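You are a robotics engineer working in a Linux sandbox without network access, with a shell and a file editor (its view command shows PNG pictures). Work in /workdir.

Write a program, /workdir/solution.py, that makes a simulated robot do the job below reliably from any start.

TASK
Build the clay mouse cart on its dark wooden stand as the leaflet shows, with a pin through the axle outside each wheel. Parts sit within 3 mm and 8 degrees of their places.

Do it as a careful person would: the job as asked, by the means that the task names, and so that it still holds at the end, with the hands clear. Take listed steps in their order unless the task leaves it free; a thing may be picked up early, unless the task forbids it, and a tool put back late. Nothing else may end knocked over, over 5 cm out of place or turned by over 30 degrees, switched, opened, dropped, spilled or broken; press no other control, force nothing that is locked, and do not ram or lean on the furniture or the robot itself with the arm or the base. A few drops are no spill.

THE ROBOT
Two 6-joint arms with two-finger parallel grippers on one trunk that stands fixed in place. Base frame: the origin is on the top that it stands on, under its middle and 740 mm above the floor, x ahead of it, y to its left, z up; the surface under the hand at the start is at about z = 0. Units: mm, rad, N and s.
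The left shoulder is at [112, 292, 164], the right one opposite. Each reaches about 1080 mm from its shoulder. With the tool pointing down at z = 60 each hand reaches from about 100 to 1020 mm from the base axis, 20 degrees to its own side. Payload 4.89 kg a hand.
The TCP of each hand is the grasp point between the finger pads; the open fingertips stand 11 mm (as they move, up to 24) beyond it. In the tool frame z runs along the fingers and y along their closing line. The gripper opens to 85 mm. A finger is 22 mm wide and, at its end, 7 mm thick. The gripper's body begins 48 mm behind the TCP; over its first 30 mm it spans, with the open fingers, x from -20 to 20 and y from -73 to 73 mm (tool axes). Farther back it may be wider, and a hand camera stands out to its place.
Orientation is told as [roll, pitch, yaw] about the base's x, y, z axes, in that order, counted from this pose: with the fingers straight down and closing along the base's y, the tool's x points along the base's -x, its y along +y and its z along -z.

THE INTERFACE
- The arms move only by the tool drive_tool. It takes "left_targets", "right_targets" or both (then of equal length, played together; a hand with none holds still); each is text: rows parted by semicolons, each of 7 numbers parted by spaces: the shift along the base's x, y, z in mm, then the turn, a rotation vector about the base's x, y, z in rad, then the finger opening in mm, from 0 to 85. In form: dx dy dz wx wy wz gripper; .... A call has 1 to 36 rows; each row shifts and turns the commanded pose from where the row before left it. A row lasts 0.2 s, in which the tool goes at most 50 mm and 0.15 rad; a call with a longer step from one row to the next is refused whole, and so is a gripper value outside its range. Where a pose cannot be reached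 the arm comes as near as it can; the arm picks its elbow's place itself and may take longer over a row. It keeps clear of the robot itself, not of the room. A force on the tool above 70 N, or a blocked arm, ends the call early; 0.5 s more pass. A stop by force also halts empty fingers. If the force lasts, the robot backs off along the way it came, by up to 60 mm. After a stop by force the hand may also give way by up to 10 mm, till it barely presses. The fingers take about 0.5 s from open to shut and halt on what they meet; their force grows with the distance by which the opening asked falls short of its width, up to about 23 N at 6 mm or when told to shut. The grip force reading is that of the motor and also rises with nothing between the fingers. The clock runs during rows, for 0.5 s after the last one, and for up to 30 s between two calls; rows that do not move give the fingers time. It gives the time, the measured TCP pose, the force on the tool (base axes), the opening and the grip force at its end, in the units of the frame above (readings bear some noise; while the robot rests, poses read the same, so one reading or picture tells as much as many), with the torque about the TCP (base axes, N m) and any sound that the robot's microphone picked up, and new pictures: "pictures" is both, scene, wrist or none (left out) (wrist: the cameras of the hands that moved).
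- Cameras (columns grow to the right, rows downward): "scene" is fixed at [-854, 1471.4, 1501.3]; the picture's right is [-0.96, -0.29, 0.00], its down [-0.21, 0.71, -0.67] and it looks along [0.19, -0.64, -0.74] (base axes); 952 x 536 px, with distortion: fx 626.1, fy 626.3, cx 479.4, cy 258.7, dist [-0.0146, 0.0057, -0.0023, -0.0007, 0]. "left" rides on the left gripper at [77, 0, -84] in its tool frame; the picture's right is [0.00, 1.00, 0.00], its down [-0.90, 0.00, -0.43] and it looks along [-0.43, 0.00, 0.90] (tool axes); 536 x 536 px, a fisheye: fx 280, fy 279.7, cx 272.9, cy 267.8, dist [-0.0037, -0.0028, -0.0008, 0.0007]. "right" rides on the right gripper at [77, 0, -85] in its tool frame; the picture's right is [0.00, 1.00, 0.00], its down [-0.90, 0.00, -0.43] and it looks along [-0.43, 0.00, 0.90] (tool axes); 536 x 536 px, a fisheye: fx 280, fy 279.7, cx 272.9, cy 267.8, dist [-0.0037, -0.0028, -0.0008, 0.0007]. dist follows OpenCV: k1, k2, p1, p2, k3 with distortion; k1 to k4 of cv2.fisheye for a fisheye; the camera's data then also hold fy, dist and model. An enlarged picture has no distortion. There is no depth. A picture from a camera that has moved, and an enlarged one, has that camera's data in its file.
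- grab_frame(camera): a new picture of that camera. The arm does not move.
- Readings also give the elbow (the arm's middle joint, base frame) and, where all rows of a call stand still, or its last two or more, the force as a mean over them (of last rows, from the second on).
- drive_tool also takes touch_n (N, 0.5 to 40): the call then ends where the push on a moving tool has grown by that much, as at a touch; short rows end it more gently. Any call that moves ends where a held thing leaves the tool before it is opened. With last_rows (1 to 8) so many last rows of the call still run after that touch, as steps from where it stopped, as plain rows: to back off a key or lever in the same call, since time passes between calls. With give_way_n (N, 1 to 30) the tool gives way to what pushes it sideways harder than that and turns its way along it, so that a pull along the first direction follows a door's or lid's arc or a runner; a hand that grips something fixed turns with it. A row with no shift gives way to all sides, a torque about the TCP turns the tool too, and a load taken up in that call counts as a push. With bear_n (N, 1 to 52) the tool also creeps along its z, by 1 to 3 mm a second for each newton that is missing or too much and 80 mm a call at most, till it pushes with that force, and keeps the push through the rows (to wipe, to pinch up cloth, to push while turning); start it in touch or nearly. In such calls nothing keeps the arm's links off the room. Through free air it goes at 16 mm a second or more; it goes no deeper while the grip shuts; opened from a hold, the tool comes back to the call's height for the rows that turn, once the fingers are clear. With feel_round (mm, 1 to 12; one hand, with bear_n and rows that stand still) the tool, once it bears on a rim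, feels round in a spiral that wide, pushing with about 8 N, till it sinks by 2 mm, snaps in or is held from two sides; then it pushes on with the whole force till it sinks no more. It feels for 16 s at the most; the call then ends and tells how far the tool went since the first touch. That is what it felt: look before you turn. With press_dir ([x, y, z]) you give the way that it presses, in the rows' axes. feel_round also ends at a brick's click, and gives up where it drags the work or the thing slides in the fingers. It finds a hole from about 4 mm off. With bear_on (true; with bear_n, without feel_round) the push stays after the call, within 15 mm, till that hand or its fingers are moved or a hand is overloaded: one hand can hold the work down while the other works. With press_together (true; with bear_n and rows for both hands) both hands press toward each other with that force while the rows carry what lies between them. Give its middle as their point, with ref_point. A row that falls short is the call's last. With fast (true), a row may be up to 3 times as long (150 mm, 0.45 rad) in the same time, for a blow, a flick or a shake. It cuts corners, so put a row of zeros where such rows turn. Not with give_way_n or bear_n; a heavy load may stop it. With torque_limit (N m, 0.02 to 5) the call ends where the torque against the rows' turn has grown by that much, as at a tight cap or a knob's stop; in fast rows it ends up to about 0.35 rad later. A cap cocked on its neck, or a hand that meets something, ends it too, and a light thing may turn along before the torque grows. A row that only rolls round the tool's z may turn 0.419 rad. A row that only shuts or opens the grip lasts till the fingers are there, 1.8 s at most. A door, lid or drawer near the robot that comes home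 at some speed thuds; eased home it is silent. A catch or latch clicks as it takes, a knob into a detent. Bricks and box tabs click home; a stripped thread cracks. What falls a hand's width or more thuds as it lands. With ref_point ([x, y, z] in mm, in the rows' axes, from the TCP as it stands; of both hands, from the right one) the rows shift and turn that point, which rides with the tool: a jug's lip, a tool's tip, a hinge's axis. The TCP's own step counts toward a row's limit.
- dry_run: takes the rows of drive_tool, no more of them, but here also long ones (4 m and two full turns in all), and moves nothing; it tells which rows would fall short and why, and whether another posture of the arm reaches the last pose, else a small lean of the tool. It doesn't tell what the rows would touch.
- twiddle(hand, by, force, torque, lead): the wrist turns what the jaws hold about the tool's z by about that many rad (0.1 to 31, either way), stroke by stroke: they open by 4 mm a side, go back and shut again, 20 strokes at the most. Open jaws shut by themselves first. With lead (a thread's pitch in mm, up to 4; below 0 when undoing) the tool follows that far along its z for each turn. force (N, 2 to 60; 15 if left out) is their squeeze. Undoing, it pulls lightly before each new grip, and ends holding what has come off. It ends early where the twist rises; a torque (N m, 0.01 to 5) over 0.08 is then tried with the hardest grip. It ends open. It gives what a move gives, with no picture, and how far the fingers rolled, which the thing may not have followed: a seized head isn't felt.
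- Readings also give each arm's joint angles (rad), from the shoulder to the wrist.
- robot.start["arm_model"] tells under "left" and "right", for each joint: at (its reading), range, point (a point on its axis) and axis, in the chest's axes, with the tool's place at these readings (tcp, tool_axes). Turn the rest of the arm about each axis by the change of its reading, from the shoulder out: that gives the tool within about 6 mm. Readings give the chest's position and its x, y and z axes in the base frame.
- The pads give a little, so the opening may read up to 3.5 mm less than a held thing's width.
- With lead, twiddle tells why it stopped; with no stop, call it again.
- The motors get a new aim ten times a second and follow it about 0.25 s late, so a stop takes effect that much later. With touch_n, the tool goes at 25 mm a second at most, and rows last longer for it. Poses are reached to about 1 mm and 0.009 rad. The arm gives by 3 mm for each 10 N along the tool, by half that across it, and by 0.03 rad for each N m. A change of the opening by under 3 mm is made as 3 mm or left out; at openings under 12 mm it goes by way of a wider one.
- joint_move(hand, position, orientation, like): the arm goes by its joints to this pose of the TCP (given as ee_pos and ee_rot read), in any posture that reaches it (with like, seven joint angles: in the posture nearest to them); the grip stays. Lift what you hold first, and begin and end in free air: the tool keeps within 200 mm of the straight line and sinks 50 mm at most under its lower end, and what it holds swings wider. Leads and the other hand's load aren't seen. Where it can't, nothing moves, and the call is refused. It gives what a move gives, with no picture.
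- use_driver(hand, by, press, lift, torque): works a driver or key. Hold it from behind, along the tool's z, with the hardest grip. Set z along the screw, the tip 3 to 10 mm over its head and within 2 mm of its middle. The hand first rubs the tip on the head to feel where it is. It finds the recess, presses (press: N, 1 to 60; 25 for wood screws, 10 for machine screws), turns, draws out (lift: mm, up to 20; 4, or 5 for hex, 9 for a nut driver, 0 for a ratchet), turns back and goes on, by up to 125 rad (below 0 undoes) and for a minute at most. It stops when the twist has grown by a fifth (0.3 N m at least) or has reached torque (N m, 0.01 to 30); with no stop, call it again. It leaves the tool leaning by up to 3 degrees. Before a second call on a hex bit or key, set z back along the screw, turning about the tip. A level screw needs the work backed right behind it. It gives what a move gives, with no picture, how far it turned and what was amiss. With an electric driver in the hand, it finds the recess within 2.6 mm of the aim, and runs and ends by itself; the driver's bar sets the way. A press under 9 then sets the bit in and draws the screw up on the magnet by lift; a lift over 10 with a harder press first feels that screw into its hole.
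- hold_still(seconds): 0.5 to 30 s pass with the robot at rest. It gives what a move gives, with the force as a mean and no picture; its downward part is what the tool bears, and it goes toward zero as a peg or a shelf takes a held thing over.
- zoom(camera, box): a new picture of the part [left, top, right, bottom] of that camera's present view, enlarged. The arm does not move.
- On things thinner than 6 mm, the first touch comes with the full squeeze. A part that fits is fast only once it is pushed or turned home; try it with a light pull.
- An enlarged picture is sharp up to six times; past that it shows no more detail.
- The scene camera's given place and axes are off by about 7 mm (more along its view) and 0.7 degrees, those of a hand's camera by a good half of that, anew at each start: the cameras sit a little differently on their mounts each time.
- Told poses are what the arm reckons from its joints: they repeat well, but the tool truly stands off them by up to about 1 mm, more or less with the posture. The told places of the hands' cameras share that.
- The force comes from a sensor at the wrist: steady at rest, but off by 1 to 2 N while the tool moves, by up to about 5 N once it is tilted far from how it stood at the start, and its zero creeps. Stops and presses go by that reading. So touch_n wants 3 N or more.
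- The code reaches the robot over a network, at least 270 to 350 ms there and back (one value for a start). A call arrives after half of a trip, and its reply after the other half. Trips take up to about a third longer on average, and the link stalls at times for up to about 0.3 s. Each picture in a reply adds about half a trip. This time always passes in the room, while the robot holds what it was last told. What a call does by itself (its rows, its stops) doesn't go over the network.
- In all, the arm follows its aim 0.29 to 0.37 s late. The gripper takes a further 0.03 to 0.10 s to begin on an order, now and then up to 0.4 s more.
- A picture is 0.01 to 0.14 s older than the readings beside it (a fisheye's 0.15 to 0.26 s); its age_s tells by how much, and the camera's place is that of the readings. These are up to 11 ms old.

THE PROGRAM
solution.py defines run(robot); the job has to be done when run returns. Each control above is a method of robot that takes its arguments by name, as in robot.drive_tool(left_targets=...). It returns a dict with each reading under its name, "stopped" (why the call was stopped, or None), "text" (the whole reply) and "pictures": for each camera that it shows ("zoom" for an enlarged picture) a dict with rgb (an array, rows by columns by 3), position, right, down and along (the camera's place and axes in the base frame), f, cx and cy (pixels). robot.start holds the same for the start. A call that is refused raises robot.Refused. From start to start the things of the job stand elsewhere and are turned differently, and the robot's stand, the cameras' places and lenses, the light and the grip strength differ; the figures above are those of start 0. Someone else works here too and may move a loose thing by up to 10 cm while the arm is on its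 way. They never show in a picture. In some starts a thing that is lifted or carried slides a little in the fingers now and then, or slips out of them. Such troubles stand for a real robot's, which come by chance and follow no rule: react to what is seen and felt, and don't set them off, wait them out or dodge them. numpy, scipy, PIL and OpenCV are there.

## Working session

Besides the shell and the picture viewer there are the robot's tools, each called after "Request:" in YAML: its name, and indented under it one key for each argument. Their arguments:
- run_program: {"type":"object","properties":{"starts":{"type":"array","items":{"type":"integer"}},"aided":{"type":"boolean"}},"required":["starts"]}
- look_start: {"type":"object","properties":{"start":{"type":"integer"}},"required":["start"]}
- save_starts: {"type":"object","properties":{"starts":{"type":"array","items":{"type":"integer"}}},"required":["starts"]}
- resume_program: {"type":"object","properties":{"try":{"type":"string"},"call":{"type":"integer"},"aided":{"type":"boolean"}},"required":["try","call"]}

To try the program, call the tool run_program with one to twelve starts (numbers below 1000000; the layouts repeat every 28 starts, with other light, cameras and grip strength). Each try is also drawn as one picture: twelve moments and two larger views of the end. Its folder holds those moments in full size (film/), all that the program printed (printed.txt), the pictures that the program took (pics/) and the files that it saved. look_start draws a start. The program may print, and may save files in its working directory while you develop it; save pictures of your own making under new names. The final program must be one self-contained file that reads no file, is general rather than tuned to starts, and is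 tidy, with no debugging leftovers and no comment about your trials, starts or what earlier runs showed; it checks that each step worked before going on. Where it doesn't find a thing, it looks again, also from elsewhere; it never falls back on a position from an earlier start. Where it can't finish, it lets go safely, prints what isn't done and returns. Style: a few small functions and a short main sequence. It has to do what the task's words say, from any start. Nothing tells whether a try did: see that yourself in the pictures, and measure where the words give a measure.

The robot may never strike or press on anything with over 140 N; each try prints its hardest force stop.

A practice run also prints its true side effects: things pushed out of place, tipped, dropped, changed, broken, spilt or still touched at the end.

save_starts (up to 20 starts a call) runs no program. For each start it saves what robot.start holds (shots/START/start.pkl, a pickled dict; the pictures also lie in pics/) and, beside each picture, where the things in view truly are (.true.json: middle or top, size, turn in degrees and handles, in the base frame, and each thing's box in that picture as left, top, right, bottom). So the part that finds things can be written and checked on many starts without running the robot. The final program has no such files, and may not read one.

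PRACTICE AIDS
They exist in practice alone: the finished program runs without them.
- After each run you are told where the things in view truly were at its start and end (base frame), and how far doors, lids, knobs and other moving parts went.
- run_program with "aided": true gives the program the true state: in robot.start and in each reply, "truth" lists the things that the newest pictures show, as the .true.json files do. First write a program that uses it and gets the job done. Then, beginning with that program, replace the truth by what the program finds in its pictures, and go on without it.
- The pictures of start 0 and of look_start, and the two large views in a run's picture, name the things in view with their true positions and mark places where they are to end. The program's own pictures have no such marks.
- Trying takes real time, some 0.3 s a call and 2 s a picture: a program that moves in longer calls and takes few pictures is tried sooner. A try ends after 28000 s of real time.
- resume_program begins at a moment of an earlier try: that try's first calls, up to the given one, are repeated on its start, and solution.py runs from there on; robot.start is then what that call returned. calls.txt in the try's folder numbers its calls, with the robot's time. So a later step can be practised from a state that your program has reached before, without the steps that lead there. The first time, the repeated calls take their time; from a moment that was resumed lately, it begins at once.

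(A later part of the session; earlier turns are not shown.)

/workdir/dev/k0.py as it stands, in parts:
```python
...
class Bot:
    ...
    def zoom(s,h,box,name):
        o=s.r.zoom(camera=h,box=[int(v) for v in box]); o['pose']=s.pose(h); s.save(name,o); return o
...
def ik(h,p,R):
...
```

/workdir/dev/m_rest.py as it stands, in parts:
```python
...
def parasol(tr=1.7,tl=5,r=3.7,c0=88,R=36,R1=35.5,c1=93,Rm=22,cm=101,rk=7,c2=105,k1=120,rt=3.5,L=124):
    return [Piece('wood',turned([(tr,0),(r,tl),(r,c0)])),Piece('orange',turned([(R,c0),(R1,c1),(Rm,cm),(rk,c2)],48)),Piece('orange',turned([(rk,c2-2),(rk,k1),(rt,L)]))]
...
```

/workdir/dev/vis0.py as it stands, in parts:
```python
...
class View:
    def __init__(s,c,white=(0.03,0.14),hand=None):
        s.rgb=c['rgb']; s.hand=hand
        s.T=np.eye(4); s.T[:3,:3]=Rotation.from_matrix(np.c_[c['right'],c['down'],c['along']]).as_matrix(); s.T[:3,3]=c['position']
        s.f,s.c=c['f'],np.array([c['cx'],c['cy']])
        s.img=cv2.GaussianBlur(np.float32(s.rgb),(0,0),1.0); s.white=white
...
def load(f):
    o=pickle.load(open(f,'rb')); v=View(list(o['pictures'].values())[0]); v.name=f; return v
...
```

```bash
mkdir -p /workdir/src; cd /workdir/src; cat > s1.py <<'E'
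"""Builds the clay mouse cart on its stand: body, four wheels, four pins, throne, parasol.

Every part is modelled as a few convex pieces. The same pieces are fitted to the edges in
the hand cameras' pictures and are kept clear of by the arms. Poses are 4 x 4 matrices in
mm; angles are in degrees, except for joints and twists.
"""
from dataclasses import dataclass
from itertools import product

import cv2
import numpy as np
from numpy.linalg import inv, norm
from scipy.spatial import ConvexHull
from scipy.spatial.distance import cdist
from scipy.spatial.transform import Rotation

UP = np.array([0.0, 0.0, 1.0])


class Setback(Exception):
    """An attempt has failed, and can be made again."""


# ---------------------------------------------------------------------------- geometry

def pose(at=(0, 0, 0), x=0, y=0, z=0):
    T = np.eye(4)
    T[:3, :3], T[:3, 3] = Rotation.from_euler("xyz", [x, y, z], degrees=True).as_matrix(), at
    return T


def twisted(twist):
    """The pose for a shift followed by a rotation vector."""
    T = np.eye(4)
    T[:3, :3], T[:3, 3] = Rotation.from_rotvec(twist[3:]).as_matrix(), twist[:3]
    return T


def twist_between(A, B):
    return np.r_[B[:3, 3] - A[:3, 3], Rotation.from_matrix(B[:3, :3] @ A[:3, :3].T).as_rotvec()]


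def shifted(T, shift):
    T = T.copy()
    T[:3, 3] += shift
    return T


def carry(T, points):
    return np.asarray(points) @ T[:3, :3].T + T[:3, 3]


def angle(a, b):
    return np.degrees(np.arccos(np.clip(a @ b / norm(a) / norm(b), -1, 1)))


def box(low, high, bevel=0.0):
    middle, half = np.add(high, low) / 2, np.subtract(high, low) / 2
    signs = np.array(list(product((-1, 1), repeat=3)))
    return np.vstack([middle + signs * (half - bevel * (1 - axis)) for axis in np.eye(3)])


def lathe(profile, sides=24):
    """Points of a shape turned about z from (radius, z) pairs."""
    a = np.arange(sides) * 2 * np.pi / sides
    return np.vstack([np.c_[r * np.cos(a), r * np.sin(a), np.full(sides, z)] for r, z in profile])


def egg(middle, radii):
    a = np.linspace(0, np.pi, 11)
    return lathe(zip(np.sin(a), np.cos(a)), 16) * radii + middle


class Piece:
    """A convex solid of one colour."""

    def __init__(self, colour, *points):
        hull = ConvexHull(np.vstack(points))
        self.colour, self.points = colour, hull.points[hull.vertices]
        self.planes = np.unique(hull.equations.round(3), axis=0)


class Solids:
    """Lists of pieces, each list at its pose, for queries on all at once."""

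    def __init__(self, placed):
        planes = [piece.planes @ inv(T) for pieces, T in placed for piece in pieces]
        self.starts = np.cumsum([0] + [len(p) for p in planes[:-1]])
        self.planes = np.float32(np.vstack(planes)).T

    def heights(self, points):
        return np.float32(points) @ self.planes[:3] + self.planes[3]

    def distance(self, points):
        return np.maximum.reduceat(self.heights(points), self.starts, axis=1).min(axis=1)

    def entry(self, eye, points):
        """Per point and piece: how far along from eye to point the ray enters it (inf: never)."""
        start = self.heights([eye]) + 0.05
        rise = self.heights(points) + 0.05 - start
        cross = -start / (rise + 1e-9)
        enter = np.maximum.reduceat(np.where(rise < 0, cross, 0), self.starts, axis=1)
        leave = np.minimum.reduceat(np.where(rise >= 0, cross, 9), self.starts, axis=1)
        return np.where(enter < leave, enter, np.inf)


# ---------------------------------------------------------------------------- the parts

def stand_pieces():
    peg = lathe([(4, 58), (4, 64), (1.7, 68.5)], 16)
    return [Piece("brown", box([-100, -85, 0], [100, 85, 15], 1.2)),
            Piece("brown", box([-28, -22, 14], [28, 22, 58], 1.2)),
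            Piece("wood", peg + [20, 0, 0]), Piece("wood", peg - [20, 0, 0])]


def body_pieces():
    """The origin is under the middle of the deck; x points to the mouse's nose."""
    axle = carry(pose(x=90), lathe([(3.4, -77), (5.95, -72.8), (5.95, 72.8), (3.4, 77)]))
    mouth = lathe([(2.3, 0)], 16)
    mouth[:, 2] = np.sqrt(6.05 ** 2 - mouth[:, 0] ** 2)
    pieces = [Piece("clay", box([-74.7, -27.7, 0], [74.7, 27.7, 12], 1.2)),
              Piece("clay", lathe([(12, 12), (10, 32.3)]) - [60, 0, 0]),
              Piece("hole", lathe([(4.2, 32.3), (4.2, 32.4)], 16) - [60, 0, 0]),
              Piece("wood", box([-13.2, -5, 12], [-3.2, 5, 19]), box([-11.7, -3.5, 12], [-4.7, 3.5, 22])),
              Piece("clay", egg([56.4, 0, 23.9], [23.8, 16.3, 17.6])),
              Piece("clay", egg([73.9, 0, 33.2], 12.6), egg([99.8, 0, 31.9], 2))]
    for side in (-1, 1):
        x = 46 * side
        pieces += [Piece("clay", egg([73, 11.5 * side, 46], [2.5, 7, 8])),
                   Piece("clay", box([x - 10.8, -39.8, -17], [x + 10.8, 39.8, 0], 1.4)),
                   Piece("wood", axle + [x, 0, -8.5]),
                   Piece("hole", mouth + [x, 65.4, -8.5]), Piece("hole", mouth + [x, -65.4, -8.5])]
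    return pieces


def wheel_pieces():
    return [Piece("green", lathe([(27.2, -7), (29, -5.2), (29, 5.2), (27.2, 7)], 48)),
            Piece("hole", lathe([(6.5, 7), (6.5, 7.1)], 16)),
            Piece("hole", lathe([(6.5, -7), (6.5, -7.1)], 16))]


def pin_pieces():
    """The origin is at the point."""
    return [Piece("yellow", lathe([(0.9, 0), (2.05, 4), (2.05, 18)], 16)),
            Piece("yellow", lathe([(4.3, 18), (4.3, 38)], 16)),
            Piece("yellow", lathe([(4.3, 38), (6.3, 40.5), (6.3, 53), (3.9, 56)]))]


def throne_pieces():
    """The origin is under the middle of the seat; x points forward."""
    a = np.linspace(0, np.pi, 13)
    arch = np.r_[np.c_[25 * np.cos(a), 31.6 + 20.2 * np.sin(a)], [[25, 17], [-25, 17]]]
    return [Piece("red", box([-25, -25, 0], [25, 25, 18], 1.8)),
            Piece("red", *[np.c_[np.full(len(arch), x), arch] for x in (-24.5, -17.6)]),
            Piece("hole", box([-5.25, -5.25, -0.1], [5.25, 5.25, 0]))]


def parasol_pieces():
    """The origin is at the stick's point."""
    return [Piece("wood", lathe([(1.7, 0), (4, 4.3), (4, 86.5)], 16)),
            Piece("orange", lathe([(35.1, 86.5), (36, 92), (24, 100), (7, 106)], 36)),
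            Piece("orange", lathe([(7, 104), (7, 121), (3.5, 124)], 16))]


@dataclass(eq=False)
class Kind:
    name: str
    pieces: list
    colour: str
    area: float         # of its silhouette, roughly
    lies: list          # the (x, y) turns in which it may be found, each at any heading

    def __post_init__(self):
        self.points = np.vstack([piece.points for piece in self.pieces])
        self.middle = (self.points.min(axis=0) + self.points.max(axis=0)) / 2
        self.size = 2 * norm(self.points - self.middle, axis=1).max()


@dataclass(eq=False)
class Thing:
    kind: Kind
    pose: np.ndarray

    @property
    def middle(self):
        return carry(self.pose, self.kind.middle)


STAND = Kind("stand", stand_pieces(), "brown", 34000, [(0, 0)])
BODY = Kind("body", body_pieces(), "clay", 9000, [(0, 0), (150, 0), (-150, 0), (180, 0)])
WHEEL = Kind("wheel", wheel_pieces(), "green", 1600, [(0, 0), (0, 25), (0, 65), (0, 90)])
PIN = Kind("pin", pin_pieces(), "yellow", 300, [(0, 0), (0, 55), (0, 85), (0, 115)])
THRONE = Kind("throne", throne_pieces(), "red", 2800,
              [(0, 0), (0, 20), (0, -20), (20, 0), (-20, 0), (0, -90), (90, 0), (-90, 0), (0, 140)])
PARASOL = Kind("parasol", parasol_pieces(), "orange", 2500, [(0, y) for y in (0, 68, 90, 112, 135, 157)])
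PARTS = [BODY, WHEEL, PIN, THRONE, PARASOL]

E
cat > s2.py <<'E'

# ---------------------------------------------------------------------------- seeing

# Hue and strength of a colour in the plane of log(R/G) and log(G/B), then how far each may vary.
COLOURS = {"red": (0, 1.05, 12, 0.35), "clay": (30, 0.72, 9, 0.25), "orange": (43, 0.95, 9, 0.3),
           "yellow": (79, 1.15, 9, 0.4), "green": (150, 0.72, 20, 0.45),
           "brown": (25, 0.38, 16, 0.4), "wood": (67, 0.31, 14, 0.45)}


def tint(rgb):
    return -np.diff(np.log(rgb + 8), axis=-1)


class View:
    """An enlarged picture, with the hand that took it."""

    def __init__(self, picture, hand):
        self.hand, self.f, self.centre = hand, picture["f"], np.array([picture["cx"], picture["cy"]])
        self.rgb = cv2.GaussianBlur(np.float32(picture["rgb"]), (0, 0), 0.9)
        axes = Rotation.from_matrix(np.c_[picture["right"], picture["down"], picture["along"]])
        self.told = twisted(np.r_[picture["position"], axes.as_rotvec()])

    @property
    def pose(self):
        return self.told @ self.hand.camera_error

    @property
    def eye(self):
        return self.pose[:3, 3]

    def pixels(self, points):
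        local = carry(inv(self.pose), points)
        return self.centre + self.f * local[..., :2] / np.maximum(local[..., 2:], 1)

    def ray(self, pixel):
        ray = self.pose[:3, :3] @ np.r_[(pixel - self.centre) / self.f, 1]
        return ray / norm(ray)

    def scale(self, point):
        """Pixels per mm at that point."""
        return self.f / max(carry(inv(self.pose), point)[2], 20)

    def shows(self, pixels):
        return ((pixels > 6) & (pixels < len(self.rgb) - 6)).all(axis=-1)

    def likeness(self, rgb, colour):
        if colour == "hole":
            return np.clip((4.1 - np.log(rgb + 8).mean(axis=-1)) / 0.4, 0, 1)
        a, b = np.moveaxis(tint(rgb) - self.hand.white, -1, 0)
        hue, strength, hue_spread, spread = COLOURS[colour]
        off_hue = (np.degrees(np.arctan2(b, a)) - hue) / hue_spread
        return np.exp(-(off_hue ** 2 + (np.log(np.hypot(a, b) / strength + 1e-3) / spread) ** 2) / 2)

    def mask(self, colour):
        mask = np.uint8(self.likeness(self.rgb, colour) > 0.15)
        return cv2.morphologyEx(mask, cv2.MORPH_CLOSE, np.ones((3, 3)))


def white_of(view):
    """The tint of the pale table top."""
    pixels = view.rgb[::4, ::4].reshape(-1, 3)
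    pixels = pixels[(pixels.max(axis=1) < 245) & (pixels.min(axis=1) > np.median(pixels.min(axis=1)))]
    return np.median(tint(pixels), axis=0)


def meeting_point(views, pixels):
    """Where the rays through these pixels come closest, and by how much they miss it."""
    rays = [view.ray(pixel) for view, pixel in zip(views, pixels)]
    across = [np.eye(3) - np.outer(ray, ray) for ray in rays]
    point = np.linalg.solve(sum(across) + 1e-9 * np.eye(3), sum(a @ v.eye for a, v in zip(across, views)))
    return point, max(norm(a @ (point - v.eye)) for a, v in zip(across, views))


def outline(pieces, T, view, blockers):
    """Visible points on the pieces' silhouettes, their outward normals in the picture, their colours."""
    points, normals, owners = [], [], []
    for index, piece in enumerate(pieces):
        corners = carry(T, piece.points)
        pixels = view.pixels(corners)
        ring = cv2.convexHull(np.float32(pixels), returnPoints=False).ravel()
        ring = np.r_[ring, ring[0]]
        sides = np.diff(pixels[ring], axis=0)
        lengths = norm(sides, axis=1) + 1e-9
        run = np.r_[0, np.cumsum(lengths)]
        at = np.arange(1, run[-1], max(np.clip(1.5 * view.scale(corners[0]), 3, 8), run[-1] / 600))
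        side = np.searchsorted(run, at) - 1
        points.append(np.column_stack([np.interp(at, run, corners[ring, axis]) for axis in range(3)]))
        normals.append(sides[side, ::-1] * [1, -1] / lengths[side, None])
        owners.append(np.full(len(at), index))
    points, normals, owners = np.vstack(points), np.vstack(normals), np.concatenate(owners)
    keep = view.shows(view.pixels(points))
    points, normals, owners = points[keep], normals[keep], owners[keep]
    colours = np.array([piece.colour for piece in pieces])
    entry = Solids([(pieces, T)]).entry(view.eye, points)
    entry[np.arange(len(points)), owners] = np.inf
    keep = ~((entry < 1) | (np.isfinite(entry) & (colours[owners, None] == colours))).any(axis=1)
    if blockers:
        keep &= blockers.entry(view.eye, points).min(axis=1) > 1
    return points[keep], normals[keep], colours[owners[keep]]


def edges(view, pixels, normals, colours, reach):
    """How far out along each normal the colour ends, and how sure that is (0 to 1)."""
    steps = np.arange(-reach - 5, reach + 6)
    at = np.float32(pixels[:, None] + normals[:, None] * steps[:, None])
    strips = cv2.remap(view.rgb, at[..., 0], at[..., 1], cv2.INTER_LINEAR, borderMode=cv2.BORDER_REPLICATE)
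    like = np.zeros(strips.shape[:2])
    for colour in set(colours):
        like[colours == colour] = np.sqrt(view.likeness(strips[colours == colour], colour))
    root = np.sqrt(strips + 4)
    slope = norm(root[:, 5:-3] - root[:, 3:-5], axis=2)
    before, here, after = slope[:, :-2], slope[:, 1:-1], slope[:, 2:]
    inside = (like[:, 1:-9] + like[:, 2:-8] + like[:, 3:-7]) / 3
    outside = (like[:, 9:-1] + like[:, 8:-2]) / 2
    merit = here / (here + 1) * inside * (1 - 0.7 * outside) * (here >= before) * (here >= after)
    steps = steps[5:-5]
    best = np.arange(len(pixels)), np.argmax(merit * np.exp(-(steps / reach) ** 2), axis=1)
    between = (before - after)[best] / (2 * (before - 2 * here + after)[best] - 1e-6)
    return steps[best[1]] + np.clip(between, -0.5, 0.5), np.minimum(merit[best] / 0.15, 1)


def fit(kind, start, views, blockers=None, leeway=(8, 8, 8, 12, 12, 12), frame=None, calibrate=False):
    """The pose near start that puts the outline on the pictures' edges, and the share that lies on them.

    leeway tells how far start may be off, along and about the axes of frame. With calibrate,
    the error in the camera's told place is solved for as well.
    """
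    frame = pose(carry(start, kind.middle)) if frame is None else frame
    prior = (np.r_[leeway, [6, 6, 10, 0.6, 0.6, 0.6]] * np.tile(np.repeat([1, np.pi / 180], 3), 2)) ** -2
    solved, T, share = np.zeros(12), start, 0
    for reach in (16, 11, 8) * calibrate + (6, 4, 3, 2, 1.4, 1, 0.7, 0.7):
        H, gradient, hits = np.diag(prior), -prior * solved, []
        for view in views:
            points, normals, colours = outline(kind.pieces, T, view, blockers)
            if len(points) == 0:
                continue
            scale = view.scale(points.mean(axis=0))
            span = int(np.clip(reach * scale, 3, 60))
            miss, sure = edges(view, view.pixels(points), normals, colours, span)
            hits.append(sure * (abs(miss) < 1 + 0.3 * scale))
            weight = sure / (1 + (3 * miss / span) ** 2) ** 2 / (2 + (0.45 * scale) ** 2)
            seen, local = carry(inv(view.pose), points), carry(inv(frame), points)
            push = np.c_[normals, -(normals * seen[:, :2]).sum(axis=1) / seen[:, 2]] * view.f / seen[:, 2:]
            pull = push @ view.pose[:3, :3].T @ frame[:3, :3]
            J = np.c_[pull, np.cross(local, pull), -push, -np.cross(seen, push)]
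            J[:, 6:] *= calibrate
            H, gradient = H + J.T * weight @ J, gradient + J.T @ (weight * miss)
        if not hits:
            return start, 0
        step = np.linalg.solve(H, gradient)
        solved += step
        T = frame @ twisted(step[:6]) @ inv(frame) @ T
        views[0].hand.camera_error = views[0].hand.camera_error @ twisted(step[6:])
        share = np.concatenate(hits).mean()
    return T, share

E
cat > s3.py <<'E'

# ---------------------------------------------------------------------------- the arms

DOWN = pose(y=180)
CAMERA = pose([77, 0, -84], y=-25.5) @ pose(z=90)
FISHEYE_F, FISHEYE_CENTRE, FISHEYE_SIZE = 280, np.array([273, 268]), 536
UPPER_ARM, FOREARM, WRIST_ASIDE, WRIST_AHEAD, HAND_LENGTH = 425, 392.2, 134, 100, 242
JOINT_RANGES = np.array([[-2.9, 2.9], [-1.6, 1.9], [0.2, 2.8], [-1.1, 4.7], [0.35, 2.8], [-2.95, 2.95]])
TRAVEL_HEIGHT = 135

# The table, the camera mast, the walls ahead and on the right, and the shelf on the right wall.
ROOM = [Piece(None, box(low, high)) for low, high in (
    ([-900, -900, -900], [900, 1200, 0]), ([-160, -60, 0], [110, 60, 130]), ([-200, -40, 0], [40, 40, 1500]),
    ([750, -900, 0], [1200, 1200, 1500]), ([-900, -1200, 0], [900, -690, 1500]),
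    ([-900, -900, 345], [900, -487, 1500]))]


def fingertip(opening):
    """How far the fingers reach beyond the TCP."""
    return np.sqrt(57.5 ** 2 - (opening / 2 - 5.5) ** 2) - 33


def gripper_pieces(opening):
    """What hides things from a camera."""
    y, tip = opening / 2, fingertip(opening)
    finger = [box([-11.3, y - 1.1, tip - 38], [11.3, y + 6.8, tip + 0.4]),
              box([-7.5, y + 6, tip - 45], [7.5, y + 13.5, tip - 6]),
              np.r_[box([-15, y - 1, tip - 50], [15, y + 33, tip - 38]), box([-20, 5, -95], [20, 72, -65])]]
    return [Piece(None, points * [1, side, 1]) for points in finger for side in (-1, 1)] + [
        Piece(None, box([-20, -30, -95], [20, 30, -47]))]


def gripper_balls(opening):
    """Rows of x, y, z and radius that fill the gripper and its camera."""
    y, tip = opening / 2, fingertip(opening)
    pad = [(x, y + 3.2, tip - z, 3.5) for x in (-7.5, 0, 7.5) for z in (3.5, 9, 15, 22, 30)]
    back = [(0, y + 6.5, tip - z, 6.5) for z in (13, 22, 31, 40)]
    links = [np.linspace((x, y + 7, tip - 47, 8), (x * 1.8, 13, -80, 9), 4) for x in (-6, 6)] + [
        np.linspace((x, y + 25, tip - 52, 9), (x, 62, -68 - 0.27 * opening, 9), 4) for x in (-5, 5)]
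    finger = np.vstack([pad, back, *links, (0, 8, -69, 22), (0, 20, -92, 25)])
    trunk = [(0, 0, z, 42) for z in (-125, -160, -200)] + [(-42, 0, -100, 25), (55, 0, -112, 14), (81, 0, -99, 24)]
    return np.vstack([finger, finger * [1, -1, 1, 1], trunk])


def ball_gap(these, those):
    return (cdist(these[:, :3], those[:, :3]) - these[:, 3:] - those[:, 3]).min()


def straight(A, B, step):
    """Poses evenly spaced on the way from A to B."""
    twist = twist_between(A, B)
    count = int(max(norm(twist[:3]) / step, norm(twist[3:]) / 0.12)) + 1
    return [shifted(A, twist[:3] * t) @ twisted(np.r_[0, 0, 0, A[:3, :3].T @ twist[3:] * t])
            for t in np.arange(1, count + 1) / count]


class Hand:
    """One arm with its gripper and camera."""

    def __init__(self, robot, name):
        self.robot, self.name, self.reading = robot, name, robot.start
        self.side = 1 if name == "right" else -1
        self.shoulder = np.array([60, -420 * self.side, 164])
        self.home = pose([400, -260 if name == "right" else 620, 330]) @ DOWN
        self.aim, self.opening = self.measured(), 85
        self.camera_error, self.white = np.eye(4), np.zeros(2)
        self.load = None

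    def measured(self):
        return pose(self.reading[f"{self.name}_ee_pos"], *np.degrees(self.reading[f"{self.name}_ee_rot"])) @ DOWN

    def width(self):
        return self.reading[f"{self.name}_width"]

    def joints(self, T):
        """The joint angles for a tool pose, elbow up, or None if it is out of reach."""
        x, y, z = T[:3, 3] - HAND_LENGTH * T[:3, 2] - self.shoulder
        if np.hypot(x, y) < WRIST_ASIDE + 15:
            return None
        pan = np.arctan2(y, x) - self.side * np.arcsin(WRIST_ASIDE / np.hypot(x, y))
        c, s = np.cos(pan), np.sin(pan)
        M = np.array([[c, s, 0], [-s, c, 0], [0, 0, 1]]) @ T[:3, :3] * [-1, 1, -1]
        pitch = np.arctan2(M[0, 2], M[2, 2])
        out, up = c * x + s * y - WRIST_AHEAD * np.cos(pitch), z + WRIST_AHEAD * np.sin(pitch)
        bend = np.arccos(np.clip((out ** 2 + up ** 2 - UPPER_ARM ** 2 - FOREARM ** 2) / (2 * UPPER_ARM * FOREARM), -1, 1))
        lift = np.arctan2(out, up) - np.arctan2(FOREARM * np.sin(bend), UPPER_ARM + FOREARM * np.cos(bend))
        q = np.array([pan, lift, bend, lift + bend - pitch, np.arccos(M[1, 2]), np.arctan2(M[1, 0], M[1, 1])])
        return q if ((q > JOINT_RANGES[:, 0]) & (q < JOINT_RANGES[:, 1])).all() else None

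    def chain(self, q):
        """The tool's pose at these joint angles, and balls that fill the arm from its foot on."""
        pan, lift, bend, pitch = q[0], q[1], q[1] + q[2], q[1] + q[2] - q[3]
        aside = np.array([0, self.side, 0])
        elbow = UPPER_ARM * np.array([np.sin(lift), 0, np.cos(lift)])
        knuckle = elbow + FOREARM * np.array([np.sin(bend), 0, np.cos(bend)])
        wrist = knuckle + WRIST_ASIDE * aside + WRIST_AHEAD * np.array([np.cos(pitch), 0, -np.sin(pitch)])
        links = [(-130 * UP, 0 * UP, 65, 3), (70 * aside, 138 * aside, 65, 2), (138 * aside, elbow + 138 * aside, 52, 8),
                 (elbow + 20 * aside, elbow + 150 * aside, 60, 3), (elbow + 7 * aside, knuckle + 7 * aside, 42, 9),
                 (knuckle - 15 * aside, knuckle + WRIST_ASIDE * aside, 46, 4), (wrist, wrist, 62, 1)]
        balls = np.vstack([np.linspace([*a, radius], [*b, radius], count) for a, b, radius, count in links])
        base = pose(self.shoulder, z=np.degrees(pan))
        balls[:, :3] = carry(base, balls[:, :3])
        turn = Rotation.from_euler("YXZ", [pitch, q[4] - np.pi / 2, -q[5]]).as_rotvec()
        return base @ twisted(np.r_[wrist, turn]) @ DOWN @ pose([0, 0, HAND_LENGTH]), balls

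    def swing(self, A, B):
        """Tool poses on the way from A to B at even joint speeds, or None."""
        start, end = self.joints(A), self.joints(B)
        if start is None or end is None:
            return None
        for count in range(1, 200):
            poses = [A] + [self.chain(q)[0] for q in np.linspace(start, end, count + 1)[1:]]
            steps = np.array([twist_between(a, b) for a, b in zip(poses, poses[1:])])
            if norm(steps[:, :3], axis=1).max() < 44 and norm(steps[:, 3:], axis=1).max() < 0.14:
                return poses[1:]

    def drive(self, poses, **options):
        """Goes through the poses and comes to rest; tells whether the last was reached."""
        poses = [self.aim] + list(poses) + [poses[-1]]
        rows = [" ".join(f"{value:.5f}" for value in [*twist_between(a, b), self.opening])
                for a, b in zip(poses, poses[1:])]
        for first in range(0, len(rows), 36):
            targets = {f"{self.name}_targets": ";".join(rows[first:first + 36])}
            self.reading = self.robot.drive_tool(**targets, **options)
            if self.reading["stopped"]:
                break
        short = twist_between(self.measured(), poses[-1])
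        reached = not self.reading["stopped"] and norm(short[:3]) < 8 and norm(short[3:]) < 0.1
        self.aim = poses[-1] if reached else self.measured()
        return reached

    def slide(self, T, step=25, **options):
        return self.drive(straight(self.aim, T, step), **options)

    def set_opening(self, opening):
        self.opening = float(np.clip(opening, 0, 85))
        self.reading = self.robot.drive_tool(**{f"{self.name}_targets": f"0 0 0 0 0 0 {self.opening:.1f}"})

    def photo(self, point, size):
        """An enlarged picture of that many mm around the point."""
        local = carry(inv(self.aim @ CAMERA @ self.camera_error), point)
        depth = max(local[2], 0.3 * norm(local))
        corners = (local[:2] + np.array([[-1, -1], [1, -1], [1, 1], [-1, 1]]) * size / 2) / depth
        slopes = norm(corners, axis=1, keepdims=True) + 1e-9
        u, v = np.clip(FISHEYE_CENTRE + FISHEYE_F * corners * np.arctan(slopes) / slopes, 0, FISHEYE_SIZE).T
        left, top = min(max(u[0], u[3]), FISHEYE_SIZE - 30), min(max(v[0], v[1]), FISHEYE_SIZE - 30)
        window = [left, top, max(min(u[1], u[2]), left + 30), max(min(v[2], v[3]), top + 30)]
        return View(self.robot.zoom(camera=self.name, box=[round(x) for x in window])["pictures"]["zoom"], self)

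E
cd /workdir; cat src/s1.py src/s2.py src/s3.py > dev/core.py; cd dev; python - <<'E'
from core import *
import pickle,k0,time
np.set_printoptions(precision=3,suppress=True,linewidth=200)
class R: start=pickle.load(open('../shots/0/start.pkl','rb'))
for n in('left','right'):
    h=Hand(R,n); c=R.start['pictures'][n]; print((h.aim@CAMERA)[:3],c['right'],c['down'],c['along'],c['position'])
    for T in (h.aim,pose([400,100,200],20,-30,70)@DOWN):
        q=h.joints(T); print(q,k0.ik(n,T[:3,3],T[:3,:3]),np.abs(h.chain(q)[0]-T).max())
t=time.time()
for i in range(1000): h.joints(T)
print(time.time()-t);t=time.time()
for i in range(1000): h.chain(q)
print(time.time()-t);t=time.time()
for i in range(1000): gripper_balls(30)
print(time.time()-t,len(gripper_balls(30)),[sum(len(p.planes) for p in k.pieces) for k in PARTS])
E
```

```text
[[  0.004   0.903   0.431 496.8  ]
 [  1.     -0.004  -0.001 486.424]
 [  0.001   0.431  -0.903 406.2  ]] [0.004 1.    0.002] [ 0.902 -0.005  0.431] [ 0.431  0.001 -0.902] [497.4 486.1 406.2]
[ 0.389  0.021  1.613  1.634  1.572 -0.393] [-0.389  0.021  1.613  1.634  1.572 -0.393] 0.7091680312732302
[-0.648  0.283  1.614  1.377  1.926  2.06 ] [0.648 0.283 1.614 1.377 1.926 2.06 ] 1.242615876875737
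[[ -0.      0.903   0.431 397.5  ]
 [  1.      0.      0.     15.9  ]
 [ -0.      0.431  -0.903 366.3  ]] [0.001 1.    0.001] [ 0.902 -0.001  0.431] [ 0.431  0.001 -0.902] [397.1  15.6 366.1]
[ 0.586  0.232  1.475  1.707  1.571 -0.586] [0.586 0.232 1.475 1.707 1.571 0.586] 0.9214523728188712
[0.542 0.209 1.9   2.292 2.167 0.717] [ 0.542  0.209  1.9    2.292  0.975 -0.717] 1.1071811691656144
0.02606511116027832
0.14908623695373535
0.05363917350769043 80 [1012, 182, 126, 49, 178]
```

```bash
cd /workdir/src; sed -i 's/\[pitch, q\[4\] - np.pi \/ 2, -q\[5\]\]/[pitch, q[4] - np.pi \/ 2, q[5]]/' s3.py
cat > s4.py <<'E'

# ---------------------------------------------------------------------------- the bench

class Bench:
    """The hands, and what they have seen standing on the table."""

    def __init__(self, robot):
        self.right, self.left = Hand(robot, "right"), Hand(robot, "left")
        self.fixtures, self.things = [(ROOM, np.eye(4))], []

    def other(self, hand):
        return self.left if hand is self.right else self.right

    def solids(self, *but):
        return Solids(self.fixtures + [(t.kind.pieces, t.pose) for t in self.things if t not in but])

    def clearance(self, hand, T, solids, opening):
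        """The least gap between the arm at that tool pose and anything else, itself included."""
        q = hand.joints(T)
        if q is None:
            return -np.inf
        arm, gripper = hand.chain(q)[1], gripper_balls(opening)
        gripper[:, :3] = carry(T, gripper[:, :3])
        balls = np.vstack([gripper, arm[5:]])
        return min((solids.distance(balls[:, :3]) - balls[:, 3]).min(),
                   ball_gap(gripper, arm[:22]), ball_gap(balls, self.other(hand).parked) - 10)

    def route(self, hand, goal):
        """Tool poses that lead up, over everything and down to the goal, or None."""
        solids = self.solids()
        held = np.zeros((0, 3)) if hand.load is None else carry(hand.load.pose, hand.load.kind.points[::5])

        def gap(T):
            return min(self.clearance(hand, T, solids, hand.opening),
                       solids.distance(carry(T, held)).min(initial=99))

        def raised(T, height):
            lowest = carry(T, np.vstack([gripper_balls(hand.opening)[:, :3], held]))[:, 2].min()
            lifts = np.linspace(max(height - lowest, 0), 0, 5)
            return next((shifted(T, h * UP) for h in lifts if gap(shifted(T, h * UP)) > 5), T)

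        needed = min(12, gap(hand.aim) - 2, gap(goal) - 2)
        for height, via in product((TRAVEL_HEIGHT, 2 * TRAVEL_HEIGHT), ([], [hand.home])):
            stops = [raised(hand.aim, height), *via, raised(goal, height)]
            legs = [straight(hand.aim, stops[0], 35), *map(hand.swing, stops, stops[1:]),
                    straight(stops[-1], goal, 35)]
            if all(legs) and all(gap(T) > needed for leg in legs for T in leg):
                return [T for leg in legs for T in leg]

    def travel(self, hand, goal):
        if not np.allclose(self.other(hand).aim, self.other(hand).home) and goal is not hand.home:
            self.travel(self.other(hand), self.other(hand).home)
        route = self.route(hand, goal)
        if route is None or not hand.drive(route):
            raise Setback(f"the {hand.name} hand did not get through")

    def look(self, hand, point, size, leans, count=2, distance=360):
        """Pictures of the point from several sides; each lean is an (x, y, z) turn of the line of sight."""
        views, solids = [], self.solids()
        for (x, y, z), turn in product(leans, [0]):
            for turn in (0, 45, -45, 90, -90, 135, -135):
                line = pose(point, x=x, y=y) @ pose([0, 0, distance], z=z + turn)
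                T = line @ pose(y=8.5) @ DOWN @ pose(-CAMERA[:3, 3])
                if len(views) < count and self.clearance(hand, T, solids, hand.opening) > 20:
                    self.travel(hand, T)
                    views.append(hand.photo(point, size))
                    break
        return views

E
python - <<'E'
import re
s=open('s3.py').read()
s=s.replace("""        self.load = None

""","""        self.load = None
        self.parked = np.vstack([self.chain(self.joints(self.home))[1], [*self.home[:3, 3] + 70 * UP, 110]])

""",1)
open('s3.py','w').write(s)
E
cd /workdir; cat > dev/t_collect.py <<'E'

import pickle, time
def run(robot):
    t0=time.time()
    b=Bench(robot); data={}
    def pack(vs): return [dict(f=v.f,centre=v.centre,told=v.told,raw=v.raw) for v in vs]
    init=View.__init__
    def keep(self,picture,hand):
        init(self,picture,hand); self.raw=picture
    View.__init__=keep
    b.fixtures.append(([Piece(None,box([470,-150,0],[750,450,10]),box([590,-150,0],[750,450,270]))],np.eye(4)))
    b.travel(b.left,b.left.home)
    S=[(-22,0,0),(22,0,0),(0,-22,0),(0,22,0)]
    for name,h,p,size,leans,n,d in (('stand',b.right,[340,140,20],420,[(0,-20,0),(25,0,90),(-25,0,-90),(0,20,0)],4,330),
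        ('leaflet',b.right,[610,140,130],560,[(-18,-35,0),(18,-35,0)],2,380),
        ('r1',b.right,[360,-90,30],620,S,3,360),('r2',b.right,[480,-280,30],620,S,2,360),
        ('lstand',b.left,[340,140,20],420,[(0,-20,0),(25,0,90),(-25,0,-90),(0,20,0)],4,330),('l1',b.left,[370,390,30],620,S,3,360)):
        try:
            data[name]=[v.raw for v in b.look(h,np.array(p,float),size,leans,n,d)]
        except Setback as e: print(name,e,h.reading['text'][:300])
        print(name,len(data.get(name,[])),h.reading['time'],round(time.time()-t0))
    pickle.dump(data,open('data.pkl','wb'))
E
cat src/s[1-4].py dev/t_collect.py > solution.py; cat > dev/fake.py <<'E'
import pickle,numpy as np
from scipy.spatial.transform import Rotation
class Fake:
    """kinematic stand-in: follows the rows exactly"""
    class Refused(Exception): pass
    def __init__(s,start):
        s.start=pickle.load(open(f'/workdir/shots/{start}/start.pkl','rb')); s.now=dict(s.start); s.t=0
    def drive_tool(s,**k):
        s.now=dict(s.now,stopped=None)
        for h in('left','right'):
            if h+'_targets' in k:
                p=np.array(s.now[h+'_ee_pos']); R=Rotation.from_euler('xyz',s.now[h+'_ee_rot'])
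                rows=k[h+'_targets'].split(';'); assert len(rows)<=36
                for r in rows:
                    r=np.array(r.split(),float); assert np.linalg.norm(r[:3])<=50 and np.linalg.norm(r[3:6])<=.15,r
                    p=p+r[:3]; R=Rotation.from_rotvec(r[3:6])*R; s.t+=.2
                s.now[h+'_ee_pos']=p; s.now[h+'_ee_rot']=R.as_euler('xyz'); s.now[h+'_width']=r[6]
        s.t+=.85; s.now['time']=round(s.t,1); return s.now
    def zoom(s,camera,box):
        s.t+=.5; print('   zoom',camera,box,np.round(s.now[camera+'_ee_pos']),np.degrees(s.now[camera+'_ee_rot']).round())
        return {'pictures':{'zoom':s.start['pictures'][camera]}}
E
cd dev; python - <<'E'
import sys; sys.path.insert(0,'..')
import solution,fake
solution.run(fake.Fake(0))
E
rm -f data.pkl
```

```text
   zoom right [136, 68, 410, 354] [319. 140. 263.] [  0. -11.  -0.]
   zoom right [136, 68, 410, 354] [340.  98. 260.] [ -0. -17.  90.]
   zoom right [136, 68, 410, 354] [340. 182. 260.] [ -0. -17. -90.]
   zoom right [136, 68, 410, 354] [463. 185. 226.] [15. 22. 49.]
stand 4 21.9 0
   zoom right [122, 58, 424, 374] [483. 185. 390.] [ 15. -28. -53.]
   zoom right [122, 58, 424, 374] [506.  52. 389.] [ 16. -27.   3.]
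leaflet 2 30.8 0
   zoom right [108, 47, 438, 395] [424.   9. 276.] [-22.   8.  -3.]
   zoom right [108, 47, 438, 395] [519. -90. 252.] [-0. 30. -0.]
r1 2 36.9 0
   zoom right [108, 47, 438, 395] [ 544. -181.  276.] [-22.   8.  -3.]
   zoom right [108, 47, 438, 395] [ 538. -235.  293.] [ 15.  -7. 135.]
r2 2 45.3 0
   zoom left [136, 68, 410, 354] [319. 140. 263.] [ -0. -11.   0.]
   zoom left [136, 68, 410, 354] [340.  98. 260.] [ -0. -17.  90.]
   zoom left [136, 68, 410, 354] [340. 182. 260.] [ -0. -17. -90.]
   zoom left [136, 68, 410, 354] [463. 185. 226.] [15. 22. 49.]
lstand 4 71.5 1
   zoom left [108, 47, 438, 395] [434. 489. 276.] [-22.   8.  -3.]
   zoom left [108, 47, 438, 395] [434. 291. 276.] [22.  8.  3.]
   zoom left [108, 47, 438, 395] [330. 390. 300.] [ -0. -14.  -0.]
l1 3 81.8 1
```

```bash
cd /workdir; sed -i 's/S=\[(-22,0,0),(22,0,0),(0,-22,0),(0,22,0)\]/S=[(-25,-3,0),(12,-20,0),(10,18,0),(-10,-30,0)]/; s/\[480,-280,30\]/[470,-290,30]/' dev/t_collect.py; cat src/s[1-4].py dev/t_collect.py > solution.py; cd dev; python - <<'E' | grep -v zoom
import sys; sys.path.insert(0,'..')
import solution,fake
for s in(0,4,7): solution.run(fake.Fake(s))
E
rm -f data.pkl
```

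```text
stand 4 21.9 0
leaflet 2 30.8 0
r1 2 37.3 0
r2 1 40.5 0
lstand 4 64.2 1
l1 3 74.0 1
stand 4 20.9 0
leaflet 2 29.8 0
r1 2 36.3 0
r2 1 39.5 0
lstand 4 63.2 1
l1 3 73.0 1
stand 4 21.1 0
leaflet 2 30.0 0
r1 2 36.5 0
r2 1 39.7 0
lstand 4 63.4 1
l1 3 73.2 1
```

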